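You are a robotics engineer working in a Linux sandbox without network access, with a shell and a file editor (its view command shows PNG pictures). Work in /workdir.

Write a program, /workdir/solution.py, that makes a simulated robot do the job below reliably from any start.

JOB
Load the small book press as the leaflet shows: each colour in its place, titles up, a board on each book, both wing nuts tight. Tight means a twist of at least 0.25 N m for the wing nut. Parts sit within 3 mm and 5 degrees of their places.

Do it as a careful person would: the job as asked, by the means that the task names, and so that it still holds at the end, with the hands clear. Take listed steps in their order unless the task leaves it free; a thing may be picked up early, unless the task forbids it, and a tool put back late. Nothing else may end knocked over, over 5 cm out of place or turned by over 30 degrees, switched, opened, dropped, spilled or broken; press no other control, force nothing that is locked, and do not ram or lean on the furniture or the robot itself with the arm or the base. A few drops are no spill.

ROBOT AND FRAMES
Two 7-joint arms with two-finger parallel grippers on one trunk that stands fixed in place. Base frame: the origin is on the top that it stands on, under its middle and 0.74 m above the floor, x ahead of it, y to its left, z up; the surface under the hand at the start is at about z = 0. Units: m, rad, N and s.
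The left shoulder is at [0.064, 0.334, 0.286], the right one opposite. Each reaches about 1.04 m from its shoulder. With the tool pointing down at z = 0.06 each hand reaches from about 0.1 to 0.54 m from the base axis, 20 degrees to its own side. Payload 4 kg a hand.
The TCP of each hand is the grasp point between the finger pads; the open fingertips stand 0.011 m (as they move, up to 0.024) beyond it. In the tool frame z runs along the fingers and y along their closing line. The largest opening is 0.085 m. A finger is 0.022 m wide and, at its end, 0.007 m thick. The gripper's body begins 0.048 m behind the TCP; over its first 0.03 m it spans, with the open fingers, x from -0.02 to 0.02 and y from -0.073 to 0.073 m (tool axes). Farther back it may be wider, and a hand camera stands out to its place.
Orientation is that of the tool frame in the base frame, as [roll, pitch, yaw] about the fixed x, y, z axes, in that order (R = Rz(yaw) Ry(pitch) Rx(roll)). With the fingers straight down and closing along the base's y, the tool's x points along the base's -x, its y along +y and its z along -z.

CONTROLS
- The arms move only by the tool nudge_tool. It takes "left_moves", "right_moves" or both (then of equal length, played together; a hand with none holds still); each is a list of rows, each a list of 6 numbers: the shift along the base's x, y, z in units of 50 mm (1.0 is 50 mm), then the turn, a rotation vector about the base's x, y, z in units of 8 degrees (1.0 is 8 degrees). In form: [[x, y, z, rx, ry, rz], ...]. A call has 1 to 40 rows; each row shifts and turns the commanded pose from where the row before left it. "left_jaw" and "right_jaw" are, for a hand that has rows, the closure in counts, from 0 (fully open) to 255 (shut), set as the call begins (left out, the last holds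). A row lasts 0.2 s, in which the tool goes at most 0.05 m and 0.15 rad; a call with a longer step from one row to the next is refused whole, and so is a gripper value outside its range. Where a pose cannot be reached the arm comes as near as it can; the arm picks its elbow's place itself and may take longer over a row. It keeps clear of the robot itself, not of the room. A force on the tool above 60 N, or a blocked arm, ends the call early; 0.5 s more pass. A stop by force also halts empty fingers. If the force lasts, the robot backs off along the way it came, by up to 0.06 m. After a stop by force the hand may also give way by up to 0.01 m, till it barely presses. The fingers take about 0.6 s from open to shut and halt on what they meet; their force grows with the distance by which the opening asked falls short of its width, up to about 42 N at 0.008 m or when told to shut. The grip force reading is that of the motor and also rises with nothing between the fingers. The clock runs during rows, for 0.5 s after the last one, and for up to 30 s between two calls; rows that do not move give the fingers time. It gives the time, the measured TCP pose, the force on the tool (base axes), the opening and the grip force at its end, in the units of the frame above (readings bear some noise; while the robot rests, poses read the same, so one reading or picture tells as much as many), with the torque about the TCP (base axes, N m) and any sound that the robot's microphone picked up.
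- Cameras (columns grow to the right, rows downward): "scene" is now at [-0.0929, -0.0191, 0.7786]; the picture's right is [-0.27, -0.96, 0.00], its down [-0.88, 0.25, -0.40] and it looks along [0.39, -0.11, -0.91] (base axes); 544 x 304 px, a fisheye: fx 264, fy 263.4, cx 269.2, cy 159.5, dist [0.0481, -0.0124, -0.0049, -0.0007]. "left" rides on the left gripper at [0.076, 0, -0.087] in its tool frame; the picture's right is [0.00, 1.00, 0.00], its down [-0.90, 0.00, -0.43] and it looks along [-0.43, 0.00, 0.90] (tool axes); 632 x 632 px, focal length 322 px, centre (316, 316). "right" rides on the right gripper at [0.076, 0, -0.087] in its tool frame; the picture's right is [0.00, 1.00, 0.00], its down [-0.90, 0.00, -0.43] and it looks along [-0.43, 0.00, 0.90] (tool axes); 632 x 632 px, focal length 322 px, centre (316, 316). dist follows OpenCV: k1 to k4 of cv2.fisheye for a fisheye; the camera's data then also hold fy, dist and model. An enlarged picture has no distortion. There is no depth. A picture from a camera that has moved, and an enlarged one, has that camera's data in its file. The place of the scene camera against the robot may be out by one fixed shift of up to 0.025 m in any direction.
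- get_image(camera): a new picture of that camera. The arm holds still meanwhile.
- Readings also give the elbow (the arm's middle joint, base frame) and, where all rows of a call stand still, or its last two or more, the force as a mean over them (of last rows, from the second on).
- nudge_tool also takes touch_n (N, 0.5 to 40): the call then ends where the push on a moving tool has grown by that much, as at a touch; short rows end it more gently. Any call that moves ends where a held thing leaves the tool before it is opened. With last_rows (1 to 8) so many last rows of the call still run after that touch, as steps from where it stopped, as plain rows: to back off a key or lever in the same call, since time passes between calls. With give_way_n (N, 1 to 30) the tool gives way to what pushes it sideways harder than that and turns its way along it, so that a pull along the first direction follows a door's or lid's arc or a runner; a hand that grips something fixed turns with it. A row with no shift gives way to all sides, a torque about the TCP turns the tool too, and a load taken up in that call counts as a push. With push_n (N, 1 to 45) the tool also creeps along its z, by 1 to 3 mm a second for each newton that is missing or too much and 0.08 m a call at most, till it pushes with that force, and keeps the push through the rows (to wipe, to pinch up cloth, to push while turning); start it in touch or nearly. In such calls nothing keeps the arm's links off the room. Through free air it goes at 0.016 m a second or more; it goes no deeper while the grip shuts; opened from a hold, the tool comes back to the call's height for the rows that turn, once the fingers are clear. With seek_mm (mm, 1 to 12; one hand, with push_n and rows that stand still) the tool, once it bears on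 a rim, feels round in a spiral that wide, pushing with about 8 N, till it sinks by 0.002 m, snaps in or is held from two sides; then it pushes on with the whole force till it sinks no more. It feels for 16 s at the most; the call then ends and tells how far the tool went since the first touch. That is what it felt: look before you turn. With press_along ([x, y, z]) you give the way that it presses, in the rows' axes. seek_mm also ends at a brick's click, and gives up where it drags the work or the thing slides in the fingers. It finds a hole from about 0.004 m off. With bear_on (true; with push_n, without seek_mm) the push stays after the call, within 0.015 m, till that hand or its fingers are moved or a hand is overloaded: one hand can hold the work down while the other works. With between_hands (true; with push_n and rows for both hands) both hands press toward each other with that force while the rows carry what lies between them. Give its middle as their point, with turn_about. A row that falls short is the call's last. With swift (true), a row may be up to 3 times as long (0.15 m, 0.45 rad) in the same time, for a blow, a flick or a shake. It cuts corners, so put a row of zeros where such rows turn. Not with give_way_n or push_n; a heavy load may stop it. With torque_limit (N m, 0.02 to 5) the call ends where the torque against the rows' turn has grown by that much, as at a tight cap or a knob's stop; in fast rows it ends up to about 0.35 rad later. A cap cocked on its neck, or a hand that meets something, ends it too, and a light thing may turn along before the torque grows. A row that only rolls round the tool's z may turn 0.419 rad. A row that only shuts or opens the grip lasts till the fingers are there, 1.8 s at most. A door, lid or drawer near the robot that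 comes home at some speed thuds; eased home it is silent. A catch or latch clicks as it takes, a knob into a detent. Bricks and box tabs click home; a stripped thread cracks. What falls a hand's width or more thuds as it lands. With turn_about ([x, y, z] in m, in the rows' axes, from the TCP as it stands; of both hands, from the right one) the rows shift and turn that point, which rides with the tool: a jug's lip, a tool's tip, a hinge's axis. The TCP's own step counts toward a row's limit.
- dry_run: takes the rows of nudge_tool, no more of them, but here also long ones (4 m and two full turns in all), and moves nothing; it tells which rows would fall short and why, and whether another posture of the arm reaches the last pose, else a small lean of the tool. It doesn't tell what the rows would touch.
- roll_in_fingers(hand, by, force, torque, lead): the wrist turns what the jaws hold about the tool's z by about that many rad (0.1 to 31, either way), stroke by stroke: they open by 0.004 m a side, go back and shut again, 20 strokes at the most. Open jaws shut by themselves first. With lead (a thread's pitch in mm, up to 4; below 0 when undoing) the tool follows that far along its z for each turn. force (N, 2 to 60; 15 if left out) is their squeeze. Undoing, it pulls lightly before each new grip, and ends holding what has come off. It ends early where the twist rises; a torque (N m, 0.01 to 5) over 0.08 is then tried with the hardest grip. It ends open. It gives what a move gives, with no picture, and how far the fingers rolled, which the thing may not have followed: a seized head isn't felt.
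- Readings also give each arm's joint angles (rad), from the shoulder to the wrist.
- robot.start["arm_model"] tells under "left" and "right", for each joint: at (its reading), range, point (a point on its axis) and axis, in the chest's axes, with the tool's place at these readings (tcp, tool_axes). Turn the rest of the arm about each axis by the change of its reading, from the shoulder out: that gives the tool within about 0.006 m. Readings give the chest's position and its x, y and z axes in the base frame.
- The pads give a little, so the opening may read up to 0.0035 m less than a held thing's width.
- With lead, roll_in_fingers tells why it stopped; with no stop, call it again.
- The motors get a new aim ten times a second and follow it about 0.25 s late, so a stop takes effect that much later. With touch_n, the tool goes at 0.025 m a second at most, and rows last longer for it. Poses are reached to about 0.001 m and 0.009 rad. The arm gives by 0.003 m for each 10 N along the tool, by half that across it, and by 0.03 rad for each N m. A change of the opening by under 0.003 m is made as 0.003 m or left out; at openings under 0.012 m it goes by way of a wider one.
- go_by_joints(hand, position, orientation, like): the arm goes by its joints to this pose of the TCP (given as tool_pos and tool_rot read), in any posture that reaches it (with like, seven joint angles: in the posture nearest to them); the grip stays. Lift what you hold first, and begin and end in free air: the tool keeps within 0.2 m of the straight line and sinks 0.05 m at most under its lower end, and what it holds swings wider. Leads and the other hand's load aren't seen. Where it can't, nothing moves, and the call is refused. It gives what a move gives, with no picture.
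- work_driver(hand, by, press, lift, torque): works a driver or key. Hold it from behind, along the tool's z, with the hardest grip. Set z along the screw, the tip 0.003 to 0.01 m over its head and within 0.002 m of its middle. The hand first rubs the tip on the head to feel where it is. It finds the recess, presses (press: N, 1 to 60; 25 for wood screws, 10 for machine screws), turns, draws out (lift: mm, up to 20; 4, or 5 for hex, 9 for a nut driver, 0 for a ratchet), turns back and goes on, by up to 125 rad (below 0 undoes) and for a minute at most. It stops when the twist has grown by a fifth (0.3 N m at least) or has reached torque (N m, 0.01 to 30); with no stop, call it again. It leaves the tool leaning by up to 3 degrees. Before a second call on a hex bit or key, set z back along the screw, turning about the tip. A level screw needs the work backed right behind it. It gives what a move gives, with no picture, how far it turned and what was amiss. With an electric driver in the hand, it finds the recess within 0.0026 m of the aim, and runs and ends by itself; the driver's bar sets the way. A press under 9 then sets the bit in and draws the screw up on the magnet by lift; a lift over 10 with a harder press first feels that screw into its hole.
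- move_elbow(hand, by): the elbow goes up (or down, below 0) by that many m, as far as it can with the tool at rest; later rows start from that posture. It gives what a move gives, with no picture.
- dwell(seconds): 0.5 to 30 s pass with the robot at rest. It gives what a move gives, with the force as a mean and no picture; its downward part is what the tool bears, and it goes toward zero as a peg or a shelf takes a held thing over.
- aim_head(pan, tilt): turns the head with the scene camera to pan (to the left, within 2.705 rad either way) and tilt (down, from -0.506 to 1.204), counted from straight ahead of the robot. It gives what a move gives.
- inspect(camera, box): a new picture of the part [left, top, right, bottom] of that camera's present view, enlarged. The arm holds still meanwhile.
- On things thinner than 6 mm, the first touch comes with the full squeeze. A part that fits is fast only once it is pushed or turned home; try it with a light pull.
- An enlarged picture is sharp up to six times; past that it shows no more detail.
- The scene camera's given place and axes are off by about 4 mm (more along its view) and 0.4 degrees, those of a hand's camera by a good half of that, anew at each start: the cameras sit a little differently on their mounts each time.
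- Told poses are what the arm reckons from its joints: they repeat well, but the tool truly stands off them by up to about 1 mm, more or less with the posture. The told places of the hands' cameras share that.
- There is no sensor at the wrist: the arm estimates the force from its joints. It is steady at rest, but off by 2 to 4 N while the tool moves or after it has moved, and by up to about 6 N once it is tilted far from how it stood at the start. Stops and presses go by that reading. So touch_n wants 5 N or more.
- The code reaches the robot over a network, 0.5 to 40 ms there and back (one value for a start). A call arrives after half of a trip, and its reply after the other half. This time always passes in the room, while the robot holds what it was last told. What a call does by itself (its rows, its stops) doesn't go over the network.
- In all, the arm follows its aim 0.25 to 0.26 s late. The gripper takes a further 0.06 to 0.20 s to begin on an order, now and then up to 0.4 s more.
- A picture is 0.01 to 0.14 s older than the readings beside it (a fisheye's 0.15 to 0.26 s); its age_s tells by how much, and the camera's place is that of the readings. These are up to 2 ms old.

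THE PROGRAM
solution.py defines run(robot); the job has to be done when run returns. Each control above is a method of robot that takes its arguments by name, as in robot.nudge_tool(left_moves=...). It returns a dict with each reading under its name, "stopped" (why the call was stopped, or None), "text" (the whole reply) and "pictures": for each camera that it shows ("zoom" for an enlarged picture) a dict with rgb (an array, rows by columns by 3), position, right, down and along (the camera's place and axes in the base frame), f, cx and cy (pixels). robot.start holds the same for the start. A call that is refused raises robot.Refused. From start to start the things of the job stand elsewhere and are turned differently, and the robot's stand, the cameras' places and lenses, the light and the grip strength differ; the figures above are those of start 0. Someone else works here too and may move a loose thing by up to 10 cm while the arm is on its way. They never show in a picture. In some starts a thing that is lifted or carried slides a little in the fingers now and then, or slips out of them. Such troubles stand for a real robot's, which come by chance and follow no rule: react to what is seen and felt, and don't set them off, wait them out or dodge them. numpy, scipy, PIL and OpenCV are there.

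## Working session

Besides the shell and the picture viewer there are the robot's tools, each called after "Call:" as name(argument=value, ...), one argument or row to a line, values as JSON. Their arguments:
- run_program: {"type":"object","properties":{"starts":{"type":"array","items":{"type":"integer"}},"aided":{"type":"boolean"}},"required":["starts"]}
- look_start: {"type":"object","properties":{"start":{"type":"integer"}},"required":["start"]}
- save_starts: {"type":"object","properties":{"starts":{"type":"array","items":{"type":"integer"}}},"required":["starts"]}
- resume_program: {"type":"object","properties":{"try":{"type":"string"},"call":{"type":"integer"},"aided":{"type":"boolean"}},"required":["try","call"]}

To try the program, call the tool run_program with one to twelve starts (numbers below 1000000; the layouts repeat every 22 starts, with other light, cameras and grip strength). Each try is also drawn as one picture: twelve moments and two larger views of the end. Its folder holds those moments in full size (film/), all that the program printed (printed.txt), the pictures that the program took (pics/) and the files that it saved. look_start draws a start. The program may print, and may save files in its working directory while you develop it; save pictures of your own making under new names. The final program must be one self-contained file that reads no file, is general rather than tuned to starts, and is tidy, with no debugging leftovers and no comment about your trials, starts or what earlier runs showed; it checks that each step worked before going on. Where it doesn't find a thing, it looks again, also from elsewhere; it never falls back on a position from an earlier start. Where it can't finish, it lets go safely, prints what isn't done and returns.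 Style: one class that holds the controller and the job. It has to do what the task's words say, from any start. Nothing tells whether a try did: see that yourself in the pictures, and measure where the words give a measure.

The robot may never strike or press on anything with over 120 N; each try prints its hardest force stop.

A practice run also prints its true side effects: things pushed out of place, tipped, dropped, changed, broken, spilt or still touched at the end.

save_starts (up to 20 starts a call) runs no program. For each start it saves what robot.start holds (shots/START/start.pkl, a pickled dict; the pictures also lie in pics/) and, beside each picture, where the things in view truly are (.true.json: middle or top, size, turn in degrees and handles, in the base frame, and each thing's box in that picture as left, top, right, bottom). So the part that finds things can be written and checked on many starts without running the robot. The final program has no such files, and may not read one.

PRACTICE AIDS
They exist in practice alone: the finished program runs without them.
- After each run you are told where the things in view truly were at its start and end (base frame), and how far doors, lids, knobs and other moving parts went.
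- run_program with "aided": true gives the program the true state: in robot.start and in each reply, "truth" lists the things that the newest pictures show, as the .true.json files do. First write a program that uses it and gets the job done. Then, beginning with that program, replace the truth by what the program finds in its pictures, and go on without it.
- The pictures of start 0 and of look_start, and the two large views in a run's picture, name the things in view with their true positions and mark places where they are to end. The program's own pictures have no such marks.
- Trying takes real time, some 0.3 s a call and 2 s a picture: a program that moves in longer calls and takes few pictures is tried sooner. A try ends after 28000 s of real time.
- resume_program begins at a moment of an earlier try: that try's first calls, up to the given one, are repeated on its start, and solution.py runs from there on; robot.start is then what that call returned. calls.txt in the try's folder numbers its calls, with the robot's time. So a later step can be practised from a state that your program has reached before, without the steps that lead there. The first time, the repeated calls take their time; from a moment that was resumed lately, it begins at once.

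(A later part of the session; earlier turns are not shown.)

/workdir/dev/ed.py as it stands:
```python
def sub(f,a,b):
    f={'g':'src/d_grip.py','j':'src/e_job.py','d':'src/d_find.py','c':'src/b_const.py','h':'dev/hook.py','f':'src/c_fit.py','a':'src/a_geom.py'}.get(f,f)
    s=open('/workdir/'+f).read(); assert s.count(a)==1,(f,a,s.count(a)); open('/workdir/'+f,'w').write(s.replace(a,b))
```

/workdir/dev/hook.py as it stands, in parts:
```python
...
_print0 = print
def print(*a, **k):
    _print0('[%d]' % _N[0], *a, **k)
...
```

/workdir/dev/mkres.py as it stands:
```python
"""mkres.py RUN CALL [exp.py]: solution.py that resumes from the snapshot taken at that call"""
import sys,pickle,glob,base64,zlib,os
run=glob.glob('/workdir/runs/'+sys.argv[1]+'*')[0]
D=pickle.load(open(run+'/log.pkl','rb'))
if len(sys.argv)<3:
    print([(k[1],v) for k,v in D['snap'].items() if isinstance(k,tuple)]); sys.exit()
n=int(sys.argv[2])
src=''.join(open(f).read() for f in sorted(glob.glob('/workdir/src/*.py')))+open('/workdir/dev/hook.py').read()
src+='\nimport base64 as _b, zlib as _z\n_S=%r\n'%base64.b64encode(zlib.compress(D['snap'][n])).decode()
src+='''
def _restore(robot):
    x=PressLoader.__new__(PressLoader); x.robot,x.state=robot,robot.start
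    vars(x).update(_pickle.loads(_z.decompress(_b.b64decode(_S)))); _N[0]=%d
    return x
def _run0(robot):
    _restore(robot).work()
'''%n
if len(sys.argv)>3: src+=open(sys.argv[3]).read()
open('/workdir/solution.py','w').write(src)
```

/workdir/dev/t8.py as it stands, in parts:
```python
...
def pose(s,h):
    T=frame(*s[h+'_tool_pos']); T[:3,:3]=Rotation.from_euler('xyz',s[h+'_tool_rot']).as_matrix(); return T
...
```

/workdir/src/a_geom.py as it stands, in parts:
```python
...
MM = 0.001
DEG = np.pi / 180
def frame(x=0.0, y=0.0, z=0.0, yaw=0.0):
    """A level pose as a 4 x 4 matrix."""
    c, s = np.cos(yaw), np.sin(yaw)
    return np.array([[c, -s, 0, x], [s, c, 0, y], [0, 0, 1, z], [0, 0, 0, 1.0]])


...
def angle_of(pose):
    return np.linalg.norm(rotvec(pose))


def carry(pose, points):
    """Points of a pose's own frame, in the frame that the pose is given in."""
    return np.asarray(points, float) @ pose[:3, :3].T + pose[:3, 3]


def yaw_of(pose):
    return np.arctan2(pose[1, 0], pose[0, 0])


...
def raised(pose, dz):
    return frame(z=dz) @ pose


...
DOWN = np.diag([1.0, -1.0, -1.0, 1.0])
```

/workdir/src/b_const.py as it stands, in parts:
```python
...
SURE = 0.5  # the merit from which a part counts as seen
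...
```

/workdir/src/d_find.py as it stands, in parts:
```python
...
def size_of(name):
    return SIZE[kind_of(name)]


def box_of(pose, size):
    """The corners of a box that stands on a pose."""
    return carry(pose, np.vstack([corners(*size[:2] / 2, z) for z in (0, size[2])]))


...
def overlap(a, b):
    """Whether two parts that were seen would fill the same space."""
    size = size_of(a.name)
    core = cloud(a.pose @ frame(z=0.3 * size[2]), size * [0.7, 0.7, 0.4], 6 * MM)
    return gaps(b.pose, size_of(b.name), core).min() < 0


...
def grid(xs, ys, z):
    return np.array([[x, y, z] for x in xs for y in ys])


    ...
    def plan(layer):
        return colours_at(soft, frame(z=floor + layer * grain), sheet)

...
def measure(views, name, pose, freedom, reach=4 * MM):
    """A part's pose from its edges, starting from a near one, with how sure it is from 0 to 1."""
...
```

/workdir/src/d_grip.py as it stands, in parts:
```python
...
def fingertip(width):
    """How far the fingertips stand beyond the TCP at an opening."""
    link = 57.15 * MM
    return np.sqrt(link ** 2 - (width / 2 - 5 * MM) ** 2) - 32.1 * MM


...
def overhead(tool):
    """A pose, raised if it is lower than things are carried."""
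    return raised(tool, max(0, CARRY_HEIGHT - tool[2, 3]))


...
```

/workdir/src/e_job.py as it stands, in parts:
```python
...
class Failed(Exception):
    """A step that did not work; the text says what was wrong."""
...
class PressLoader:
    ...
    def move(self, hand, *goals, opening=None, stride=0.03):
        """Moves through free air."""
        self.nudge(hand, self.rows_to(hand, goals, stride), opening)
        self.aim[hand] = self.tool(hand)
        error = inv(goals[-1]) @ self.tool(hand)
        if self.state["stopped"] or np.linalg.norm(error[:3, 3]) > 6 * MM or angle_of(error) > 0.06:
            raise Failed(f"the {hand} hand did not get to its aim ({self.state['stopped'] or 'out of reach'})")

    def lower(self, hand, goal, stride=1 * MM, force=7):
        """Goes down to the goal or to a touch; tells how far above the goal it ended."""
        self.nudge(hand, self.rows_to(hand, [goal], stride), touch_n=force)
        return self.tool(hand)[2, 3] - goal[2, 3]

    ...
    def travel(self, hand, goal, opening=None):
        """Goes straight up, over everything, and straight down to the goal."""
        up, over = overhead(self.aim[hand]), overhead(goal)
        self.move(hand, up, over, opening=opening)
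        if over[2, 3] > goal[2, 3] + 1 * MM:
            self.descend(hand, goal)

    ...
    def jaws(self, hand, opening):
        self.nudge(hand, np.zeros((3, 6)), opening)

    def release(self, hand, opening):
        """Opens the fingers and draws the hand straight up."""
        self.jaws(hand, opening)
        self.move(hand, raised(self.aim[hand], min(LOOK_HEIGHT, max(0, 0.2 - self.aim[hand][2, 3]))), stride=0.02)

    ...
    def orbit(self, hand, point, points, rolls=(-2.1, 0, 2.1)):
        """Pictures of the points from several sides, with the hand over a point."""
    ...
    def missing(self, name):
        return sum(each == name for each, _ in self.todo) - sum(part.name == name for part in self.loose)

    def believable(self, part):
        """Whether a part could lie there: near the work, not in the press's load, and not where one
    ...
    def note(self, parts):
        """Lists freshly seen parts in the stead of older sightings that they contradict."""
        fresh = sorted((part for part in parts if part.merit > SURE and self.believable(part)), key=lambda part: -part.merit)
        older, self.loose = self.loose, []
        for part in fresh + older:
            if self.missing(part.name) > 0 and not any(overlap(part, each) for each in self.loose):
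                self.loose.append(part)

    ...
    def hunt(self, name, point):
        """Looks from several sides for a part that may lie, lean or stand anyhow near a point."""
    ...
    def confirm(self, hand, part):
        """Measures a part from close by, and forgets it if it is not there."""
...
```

```bash
cd /workdir && python3 - <<'E'
import sys; sys.path.insert(0,'dev')
from ed import sub
sub('c','"collar": (0.0, 0.02, 0.0, 1.0)','"collar": (0.04, -0.05, 0.0, 2.0)')
sub('c',"SURE = 0.5  # the merit from which a part counts as seen","SURE = 0.5  # the share of its edges and colour from which a thing counts as seen\nCERTAIN = 0.67  # the share of its edges that a close look must bear out before a part is reached for")
sub('d',"return grid(np.array([-0.3, -0.15, 0.15, 0.3]) * x, np.array([-0.32, 0, 0.32]) * y, z / 2)","return grid(np.linspace(-0.3, 0.3, 4) * x, np.linspace(-0.32, 0.32, 5) * y, z / 2)")
sub('j','''                parts.append(measure(views, name, pose, [0.01, 0.01, 0.01, 0.25, 0.25, 0.25], 7 * MM))
        self.note(parts)
''','''                parts.append(measure(views, name, pose, [0.01, 0.01, 0.01, 0.25, 0.25, 0.25], 7 * MM))
        checked = [part for part in self.loose if part.name == name]
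        for part in sorted(parts, key=lambda part: -part.merit):
            if part.merit > SURE and self.missing(name) > 0 and self.believable(part) and not any(overlap(part, each) for each in checked):
                checked.append(part)
                views = self.orbit(hand, np.clip(part.pose[:2, 3], *self.area), box_of(part.pose, size_of(name) + 0.01), (1, -1))
                part = measure(views, name, part.pose, [0.005, 0.005, 0.005, 0.1, 0.1, 0.1], 3 * MM)
                if part.support > CERTAIN:
                    self.note(part)
''')
sub('j','''    def note(self, parts):
        """Lists freshly seen parts in the stead of older sightings that they contradict."""
        fresh = sorted((part for part in parts if part.merit > SURE and self.believable(part)), key=lambda part: -part.merit)
        older, self.loose = self.loose, []
        for part in fresh + older:
            if self.missing(part.name) > 0 and not any(overlap(part, each) for each in self.loose):
                self.loose.append(part)
''','''    def note(self, part):
        """Lists a freshly seen part in the stead of older sightings that it contradicts."""
        if part.merit > SURE and self.believable(part):
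            self.loose = [each for each in self.loose if not overlap(part, each)] + [part]
''')
sub('j',"self.note([measure([view], guess.name, guess.pose, [0.005, 0.005, 0.002, 0.01, 0.01, 0.15], 3 * MM)])","self.note(measure([view], guess.name, guess.pose, [0.005, 0.005, 0.002, 0.01, 0.01, 0.15], 3 * MM))")
sub('j','''        if not parts:
            raise Failed''','''        if not parts:
            self.missed = []
            raise Failed''')
sub('j','''    def confirm(self, hand, part):''','''    def confirm(self, hand, part, least):''')
sub('j',"if found.merit < 0.8 * SURE:\n            self.loose,","if found.support < least:\n            self.loose,")
sub('j',"angle_of(self.confirm(hand, part))","angle_of(self.confirm(hand, part, CERTAIN))")
sub('j',"self.confirm(hand, part)[:3, 3]","self.confirm(hand, part, SURE)[:3, 3]")
sub('j',"if part.merit < 0.8 * SURE or np.hypot","if part.support < SURE or np.hypot")
sub('j','''                self.note([part])
                if part.merit <= SURE:
                    self.hunt(name, part.pose[:2, 3])
''','''                if part.support > CERTAIN:
                    self.loose.append(part)
                else:
                    self.hunt(name, part.pose[:2, 3])
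''')
sub('j','''    def review(self, hand, views, entries):''','''    def press_home(self, hand):
        """Presses the beam onto both stacks with shut fingers, since it may hang tilted on the posts."""
        name, place = self.loaded[-1]
        top, heading = self.press[hand] @ place @ frame(z=size_of(name)[2]), yaw_of(self.aim[hand])
        self.jaws(hand, 0)
        for side in (-1, 1):
            goal = frame(*carry(top, [side * 55 * MM, 0, fingertip(0)]), heading) @ DOWN
            self.move(hand, raised(goal, 0.04))
            self.lower(hand, raised(goal, 12 * MM), 5 * MM)
            high = self.lower(hand, raised(goal, -2.5 * MM), force=25) - 2.5 * MM
            self.move(hand, raised(goal, 0.04))
            if high > 3 * MM:
                self.todo.insert(0, self.loaded.pop())
                self.loose.append(SimpleNamespace(name=name, pose=self.press[hand] @ place))
                raise Failed("the beam does not lie on both stacks")
        self.travel(hand, overhead(self.aim[hand]), self.errand.opening)

    def review(self, hand, views, entries):''')
sub('j','''            self.release(hand, plan.grip.width + 8 * MM)
''','''            self.release(hand, plan.grip.width + 8 * MM)
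            if name == "beam":
                self.press_home(hand)
''')
sub('h',"_MERITS.append((round(float(r.merit), 2)","_MERITS.append((round(float(r.support), 2)")
sub('h',"r.merit < 0.65 or","r.support < 0.65 or")
sub('h',"angle_of(e) / DEG, r.merit))","angle_of(e) / DEG, r.support))")
sub('h',"round(float(p.merit), 2)) for p in s.loose if p.name == a[0]][:2]","round(float(p.support), 2)) for p in s.loose if p.name == a[0]][-1:]")
sub('h',"'least merit %.2f' % min([p.merit for p in s.loose] + [1])","'least merit %.2f' % min([getattr(p, 'merit', 1) for p in s.loose] + [1])")
sub('h',"""        _print0(_tb""","""        _print0(_tb""")
sub('h',"    _print0('[%d]' % _N[0], *a, **k)","    _print0('[%d]' % _N[0], *[x[:75] + x[75:][-12:] if isinstance(x, str) else x for x in a], **k)")
sub('h',"'as much as was asked' not in str(r['stopped'])","'as much as was asked' not in str(r['stopped']) and 'left the tool' not in r['stopped']")
E
python3 dev/mkres.py 022_start5
```

```text
[(42, 'load'), (63, 'load'), (82, 'load'), (93, 'recover'), (107, 'load'), (128, 'load'), (147, 'load'), (173, 'load'), (179, 'recover'), (195, 'load'), (216, 'load'), (238, 'load'), (258, 'load'), (277, 'load'), (297, 'load'), (316, 'load'), (325, 'recover'), (339, 'load'), (347, 'recover'), (361, 'load'), (382, 'load'), (407, 'load'), (417, 'recover'), (431, 'load'), (453, 'load'), (462, 'recover'), (476, 'load'), (484, 'recover'), (498, 'load'), (506, 'recover'), (520, 'load'), (529, 'recover'), (543, 'load'), (551, 'recover'), (565, 'load'), (573, 'recover'), (581, 'load'), (589, 'recover'), (597, 'load'), (605, 'recover'), (613, 'load')]
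```

```bash
cd /workdir && cat > dev/exp1.py <<'E'
def _run0(robot):
    x=_restore(robot)
    x.errand=SimpleNamespace(hand='right',name='beam',width=0.034,opening=0.044,origin=None)
    x.press_home('right'); x.errand=None
    v=robot.get_image(camera='right'); print([(t['centre'],t['tilt']) for t in v['truth'] if 'beam' in t['name']])
    x.run()
E
python3 dev/mkres.py 022_start5 453 dev/exp1.py
```

```text
(no output)
```

Call:
resume_program(
  try="022_start5",
  call=453,
  aided=true,
)

```text
start 5: the program ran to its end; ended at 1464 s after 343 calls; force stops 0; side effects: none; picture: runs/023_start5/film.png
truly, at the start (base frame, m): small book press middle [0.357, -0.136, 0.066], turned 176.0 degrees; miniature book middle [0.37, 0.12, 0.011], turned -88.0 degrees; pressing board middle [0.269, -0.375, 0.009], turned -92.0 degrees; miniature book middle [0.272, 0.202, 0.011], turned -93.0 degrees; pressing board middle [0.268, -0.457, 0.009], turned -89.0 degrees; miniature book middle [0.272, 0.038, 0.011], turned -89.0 degrees; pressing board middle [0.268, -0.539, 0.009], turned -87.0 degrees; miniature book middle [0.37, 0.038, 0.011], turned -88.0 degrees; pressing board middle [0.367, -0.375, 0.009], turned -92.0 degrees; miniature book middle [0.272, 0.12, 0.011], turned -93.0 degrees; pressing board middle [0.366, -0.457, 0.009], turned -89.0 degrees; miniature book middle [0.37, 0.202, 0.011], turned -89.0 degrees; pressing board middle [0.366, -0.539, 0.009], turned -87.0 degrees; press beam middle [0.449, -0.458, 0.013], turned -90.0 degrees; steel collar middle [0.45, 0.145, 0.009], turned -90.0 degrees; steel collar middle [0.45, 0.095, 0.009], turned -90.0 degrees
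truly, at the end (base frame, m): small book press middle [0.357, -0.136, 0.066], turned 176.0 degrees; miniature book middle [0.399, -0.138, 0.029], turned 177.0 degrees; pressing board middle [0.399, -0.138, 0.086], turned -4.0 degrees; pressing board middle [0.401, -0.137, 0.063], turned -4.0 degrees; miniature book middle [0.399, -0.138, 0.052], turned 176.0 degrees; pressing board middle [0.399, -0.139, 0.04], turned -4.0 degrees; miniature book middle [0.316, -0.132, 0.052], turned 176.0 degrees; pressing board middle [0.316, -0.132, 0.086], turned -4.0 degrees; miniature book middle [0.4, -0.137, 0.075], turned 176.0 degrees; pressing board middle [0.315, -0.132, 0.04], turned -4.0 degrees; miniature book middle [0.315, -0.132, 0.075], turned 177.0 degrees; pressing board middle [0.316, -0.132, 0.063], turned -4.0 degrees; press beam middle [0.356, -0.135, 0.1], turned -4.0 degrees; steel collar middle [0.255, -0.127, 0.113], turned 125.0 degrees; steel collar middle [0.459, -0.142, 0.113], turned -124.0 degrees; wing nut middle [0.256, -0.128, 0.13], turned 23.0 degrees
[464] [([0.357, -0.135, 0.099], 0)]
[680]   stopped: in row 14 (right hand): the torque grew by the amount asked; thended pose is
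[796] The press is loaded and both wing nuts are tight.
g4.4@95 | g2.9@94 | g-0.7@1 | T0.72 | g0.1@26 | T0.69 | g-0.8@1 | T0.97 least confirms [(0.79, 'nut', 514), (0.81, 'nut', 517), (0.85, 'nut', 578), (0.87, 'nut', 575)]
calls 796 cpu 5
```

```bash
cd /workdir && python3 dev/rep.py 023 l 454 464 | cut -c1-200;  python3 dev/rep.py 023 l 518 560 | cut -c1-190 | grep -v "^[0-9]* [lr] 3 d \[0. 0. 0.\]" | head -24; python3 dev/rep.py 023 l 640 684 | cut -c1-190 | grep -v "^[0-9]* [lr] [13] d" | tail -16
```

```text
454 r 3 d [0. 0. 0.] [0. 0. 0.] {'right_jaw': 255} -> [ 357.1 -134.1  194.7] [-179.9   -0.7   -4.7] w0.0 F [2.4, 1.4, -1.0] T [-0.14, 0.22, -0.08] 
455 r 3 d [ 55.4  -3.4 -20.9] [-0.   0.7 -0. ] {} -> [ 412.8 -137.9  173.3] [-179.6    0.    -4.8] w0.0 F [2.7, 1.0, 1.7] T [-0.27, 0.35, -0.04] 
456 r 7 d [ -0.6   0.3 -27.6] [-0.4  0.  -0.4] {'touch_n': 7} -> [ 412.2 -137.5  145.9] [179.9   0.2  -5.2] w0.0 F [0.1, 2.1, 1.1] T [-0.41, 0.0, -0.07] 
457 r 16 d [  0.   -0.  -14.5] [ 0. -0.  0.] {'touch_n': 25} -> [ 412.7 -137.3  133.3] [179.9   0.1  -5.2] w0.0 F [2.6, -1.5, 6.6] T [-0.02, 0.3, 0.07] 
458 r 3 d [ 0.  -0.  42.5] [ 0. -0.  0.] {} -> [ 411.9 -137.9  173.4] [179.9   0.2  -5.3] w0.0 F [3.0, 1.2, -0.8] T [-0.15, 0.39, -0.12] 
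459 r 5 d [-109.5    7.5    0.3] [ 0.1 -0.2  0.1] {} -> [ 302.2 -130.4  174. ] [179.9  -0.2  -5.3] w0.0 F [2.9, 1.8, -0.4] T [-0.3, 0.22, 0.01] 
460 r 7 d [  0.2   0.  -28.3] [0.1 0.2 0.1] {'touch_n': 7} -> [ 302.9 -129.9  145.4] [179.9  -0.1  -5.3] w0.0 F [2.6, 1.4, 2.3] T [-0.34, 0.28, 0.0] 
461 r 16 d [  0.    0.  -14.5] [ 0. -0.  0.] {'touch_n': 25} -> [ 302.9 -129.9  133. ] [-180.    -0.3   -5.3] w0.0 F [4.8, 0.4, 6.9] T [-0.25, 0.59, 0.05] 
462 r 3 d [ 0.   0.  42.5] [ 0. -0.  0.] {} -> [ 302.6 -130.   173.4] [179.9  -0.2  -5.3] w0.0 F [0.1, 0.8, -0.5] T [-0.08, 0.02, -0.13] 
463 r 4 d [ 0.   0.  16.6] [ 0. -0.  0.] {'right_jaw': 123} -> [ 302.8 -129.9  189.7] [-179.8    0.1   -5.3] w44.7 F [1.2, 1.8, 0.7] T [-0.11, 0.09, -0.18] 
464 get_image {'camera': 'right'} 
519 l 13 d [  11.7 -137.7  158.8] [ 0.   0.3 -4.4] {} -> [ 461.4 -104.2  190. ] [179.6   0.  -93.6] w20.7 F [-0.7, 1.3, 1.5] T [-0.09, 0.0, 0.09] 
520 l 2 d [0.6 1.  0. ] [-0.  -0.1 -0.2] {} -> [ 462.  -102.7  189.5] [179.6   0.  -93.6] w20.7 F [0.1, 1.3, 1.9] T [-0.11, 0.0, 0.08] 
521 l 5 d [  0.   -0.5 -18.7] [-0.  -0.1 -0.2] {'touch_n': 10} -> [ 462.  -102.9  171.2] [179.6   0.1 -93.6] w20.7 F [1.4, -0.3, 1.6] T [0.21, 0.17, 0.16] 
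522 inspect {'camera': 'left', 'box': [194, 223, 438, 467]} 
523 l 3 d [ -2.6 -40.1  -4.3] [-0.3  0.  -0.2] {} -> [ 458.9 -143.1  166.1] [179.6   0.  -94.1] w20.7 F [-1.4, -0.2, 1.2] T [-0.04, -0.11, 0.04] 
524 l 2 d [ 0.5 -0.2 -4.6] [-0.3 -0.   0.1] {} -> [ 460.  -143.2  162.4] [179.8  -0.7 -94.1] w20.7 F [-1.3, -0.2, 1.3] T [-0.13, -0.13, 0.03] 
525 l 2 d [-0.6 -0.1 -0.9] [0.4 0.1 0.1] {} -> [ 459.8 -143.5  160.7] [179.6   0.  -93.6] w20.7 F [-0.4, 0.1, 0.4] T [-0.06, -0.02, 0.15] 
526 l 9 d [-0.4  0.2 -7.7] [-0.3 -0.1 -0.3] {'touch_n': 7} -> [ 459.1 -143.5  151.8] [179.9  -0.4 -94. ] w20.7 F [1.0, 1.1, -0.8] T [0.05, -0.04, 0.11] 
527 l 7 d [-0.  -0.  -5.5] [-0.  0.  0.] {'touch_n': 6} -> [ 459.  -143.5  151.8] [-180.    -0.4  -94. ] w20.7 F [0.0, 1.1, 0.6] T [0.0, 0.02, 0.11] stopped in row 7 (left hand): the force o
529 l 2 d [ 0.5 -0.4  0. ] [ 0.4 -0.1  0.1] {} -> [ 459.7 -143.9  151.8] [-180.    -0.4  -94. ] w57.9 F [-0.1, 0.0, 1.0] T [-0.04, 0.14, 0.04] 
530 l 2 d [-0.2 -0.   1.4] [ 0.4 -0.1  0.1] {'touch_n': 10} -> [ 459.8 -144.1  152.8] [-179.9    0.6  -94. ] w57.9 F [-1.5, 0.0, 1.2] T [0.01, -0.15, -0.05] 
532 l 1 d [ 0.   0.  -0.2] [0. 0. 0.] {} -> [ 459.2 -144.   153. ] [179.9   0.6 -94. ] w20.7 F [-4.3, 1.1, 1.5] T [0.0, -0.15, 0.0] 
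533 l 6 d [0. 0. 0.] [ -0.    0.  -46.4] {'torque_limit': 0.8} -> [ 458.6 -143.6  153. ] [ 179.8    0.4 -140.4] w20.7 F [-3.3, 1.6, 0.8] T [0.11, 0.06, -0.12] 
535 l 9 d [0. 0. 0.] [  0.  -0. 180.] {} -> [ 459.5 -143.8  152.7] [-179.8    0.5   40. ] w57.6 F [-0.8, -0.9, 1.0] T [0.27, -0.08, 0.0] 
537 l 1 d [ 0.   0.  -0.6] [0. 0. 0.] {} -> [ 458.9 -143.1  152.6] [-179.7    0.6   39.9] w20.7 F [-2.2, 1.1, 1.6] T [0.3, -0.03, -0.02] 
538 l 17 d [0. 0. 0.] [  -0.     0.  -179.8] {'torque_limit': 0.8} -> [ 459.5 -142.7  151.9] [ 179.8    0.5 -139.9] w20.7 F [-3.3, 2.7, 2.1] T [-0.08, -0.16, 0.31] 
540 l 9 d [0. 0. 0.] [  0.  -0. 180.] {} -> [ 459.4 -143.5  152.1] [-180.     0.2   40.1] w57.6 F [-0.4, -0.2, 1.2] T [0.12, -0.07, -0.2] 
542 l 1 d [ 0.   0.  -0.6] [0. 0. 0.] {} -> [ 459.  -143.1  152.3] [-179.9    0.2   40.1] w20.7 F [-2.3, 1.3, 1.3] T [0.21, -0.09, -0.13] 
543 l 17 d [0. 0. 0.] [  -0.     0.  -180.2] {'torque_limit': 0.8} -> [ 459.1 -142.8  151.6] [ 179.8    0.3 -140.1] w20.7 F [-3.1, 3.0, 2.2] T [0.28, -0.26, 0.06] 
545 l 9 d [0. 0. 0.] [  0.  -0. 180.] {} -> [ 459.3 -143.8  152. ] [180.    0.4  39.8] w57.6 F [0.4, -1.1, 0.2] T [0.14, 0.11, -0.13] 
547 l 1 d [ 0.   0.  -0.6] [0. 0. 0.] {} -> [ 458.9 -143.3  152.2] [-179.8    0.4   39.9] w20.7 F [-1.7, 1.7, 1.9] T [0.19, 0.23, -0.07] 
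548 l 17 d [0. 0. 0.] [  -0.     0.  -179.9] {'torque_limit': 0.8} -> [ 459.6 -142.6  151.7] [-180.     0.6 -139.8] w20.7 F [-2.3, 4.0, 2.5] T [-0.05, -0.01, 0.06] 
550 l 9 d [0. 0. 0.] [  0.  -0. 180.] {} -> [ 459.5 -144.2  150.9] [179.9   0.3  39.9] w57.6 F [-0.9, -0.1, 1.5] T [0.29, 0.12, -0.01] 
552 l 1 d [ 0.   0.  -0.6] [0. 0. 0.] {} -> [ 459.3 -142.8  151. ] [-179.9    0.3   40.1] w20.7 F [-1.7, 2.7, 2.0] T [0.37, 0.18, -0.01] 
650 r 15 d [0. 0. 0.] [   0.6    0.1 -159.2] {'torque_limit': 0.8} -> [ 459.3 -141.8  148.6] [-179.6   -0.1  -64.2] w20.7 F [5.4, -0.1, 1.4] T [-0.35, 0.25, -0.02] 
652 r 9 d [0. 0. 0.] [ -0.6  -0.1 180. ] {} -> [ 458.1 -139.8  149.2] [179.7   0.1 116.2] w58.5 F [2.1, 1.5, 3.0] T [-0.21, 0.27, 0.02] 
655 r 17 d [0. 0. 0.] [   0.6    0.1 -180.1] {'torque_limit': 0.8} -> [ 459.4 -142.3  148. ] [-179.5   -0.2  -64. ] w20.7 F [6.8, -0.4, 2.5] T [-0.17, 0.24, 0.02] 
657 r 9 d [0. 0. 0.] [ -0.6  -0.1 180. ] {} -> [ 457.3 -140.2  147.9] [179.9   0.2 116.2] w58.5 F [0.9, 1.0, 0.3] T [-0.13, 0.12, -0.01] 
660 r 17 d [0. 0. 0.] [   0.6    0.1 -179.9] {'torque_limit': 0.8} -> [ 459.9 -142.8  147.4] [-179.6   -0.3  -64.4] w20.4 F [4.2, -3.3, 2.6] T [-0.22, 0.18, -0.08] 
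662 r 9 d [0. 0. 0.] [ -0.6  -0.1 180. ] {} -> [ 457.5 -140.6  147.4] [179.9   0.  115.9] w58.5 F [1.1, 1.9, 0.5] T [-0.43, -0.07, 0.13] 
665 r 17 d [0. 0. 0.] [   0.6    0.1 -180. ] {'torque_limit': 0.8} -> [ 459.9 -142.7  146.8] [-179.5   -0.5  -64.1] w20.4 F [4.7, -3.1, 2.3] T [-0.32, 0.13, -0.05] 
667 r 9 d [0. 0. 0.] [ -0.6  -0.1 180. ] {} -> [ 457.7 -140.4  146.9] [179.7  -0.3 115.9] w58.5 F [1.8, 0.9, -1.4] T [-0.29, 0.21, -0.07] 
670 r 17 d [0. 0. 0.] [   0.6    0.1 -180.1] {'torque_limit': 0.8} -> [ 459.9 -142.8  146.2] [-179.6   -0.4  -64.1] w20.4 F [4.9, -2.2, 2.4] T [-0.41, 0.14, -0.08] 
672 r 9 d [0. 0. 0.] [ -0.6  -0.1 180. ] {} -> [ 457.8 -140.3  146.2] [179.8  -0.3 116.1] w58.5 F [1.8, -0.3, 2.1] T [0.03, 0.16, -0.2] 
675 r 17 d [0. 0. 0.] [   0.6    0.1 -180.2] {'torque_limit': 0.8} -> [ 460.1 -143.   145.7] [-179.7   -0.6  -64.3] w20.4 F [4.0, -4.0, 1.8] T [-0.18, 0.09, 0.11] 
677 r 9 d [0. 0. 0.] [ -0.6  -0.1 180. ] {} -> [ 457.5 -140.4  146.3] [179.7  -0.3 116. ] w58.5 F [2.2, -0.1, 2.7] T [0.1, 0.21, -0.16] 
680 r 17 d [0. 0. 0.] [   0.6    0.1 -180.1] {'torque_limit': 0.8} -> [ 458.8 -141.2  145.3] [-179.7   -0.2  -33.5] w20.7 F [2.6, -0.6, -0.4] T [0.01, 0.16, -0.13] stopped in row 14 (right h
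682 r 4 d [ 0.   0.  44.7] [-0. -0. -0.] {} -> [ 458.7 -141.1  190. ] [-179.7   -0.2  -33.5] w57.9 F [2.2, 1.7, 0.5] T [-0.4, 0.19, -0.16] 
683 r 18 d [-203.2   13.8   10. ] [ -0.5  -0.1 120.3] {'right_jaw': 81} -> [ 256.  -127.9  200.5] [179.8   0.3  87.2] w57.9 F [2.4, 0.3, 0.8] T [-0.02, 0.32, -0.12] 
684 inspect {'camera': 'right', 'box': [250, 249, 386, 385]} 
```

```bash
cd /workdir && ls && ls runs | tail -5 && wc -l src/*.py dev/hook.py && cat build.sh
```

```text
__pycache__
build.sh
dev
old
pics
runs
shots
solution.py
src
start0
022_start3
022_start5
022_start6
022_start9
023_start5
   68 src/a_geom.py
   64 src/b_const.py
  146 src/c_fit.py
  410 src/d_find.py
  112 src/d_grip.py
  754 src/e_job.py
   78 dev/hook.py
 1632 total
#!/bin/bash
cd /workdir
cat src/*.py > solution.py
if [ "$1" != final ]; then cat dev/hook.py >> solution.py; fi
python3 -m py_compile solution.py && echo built
```

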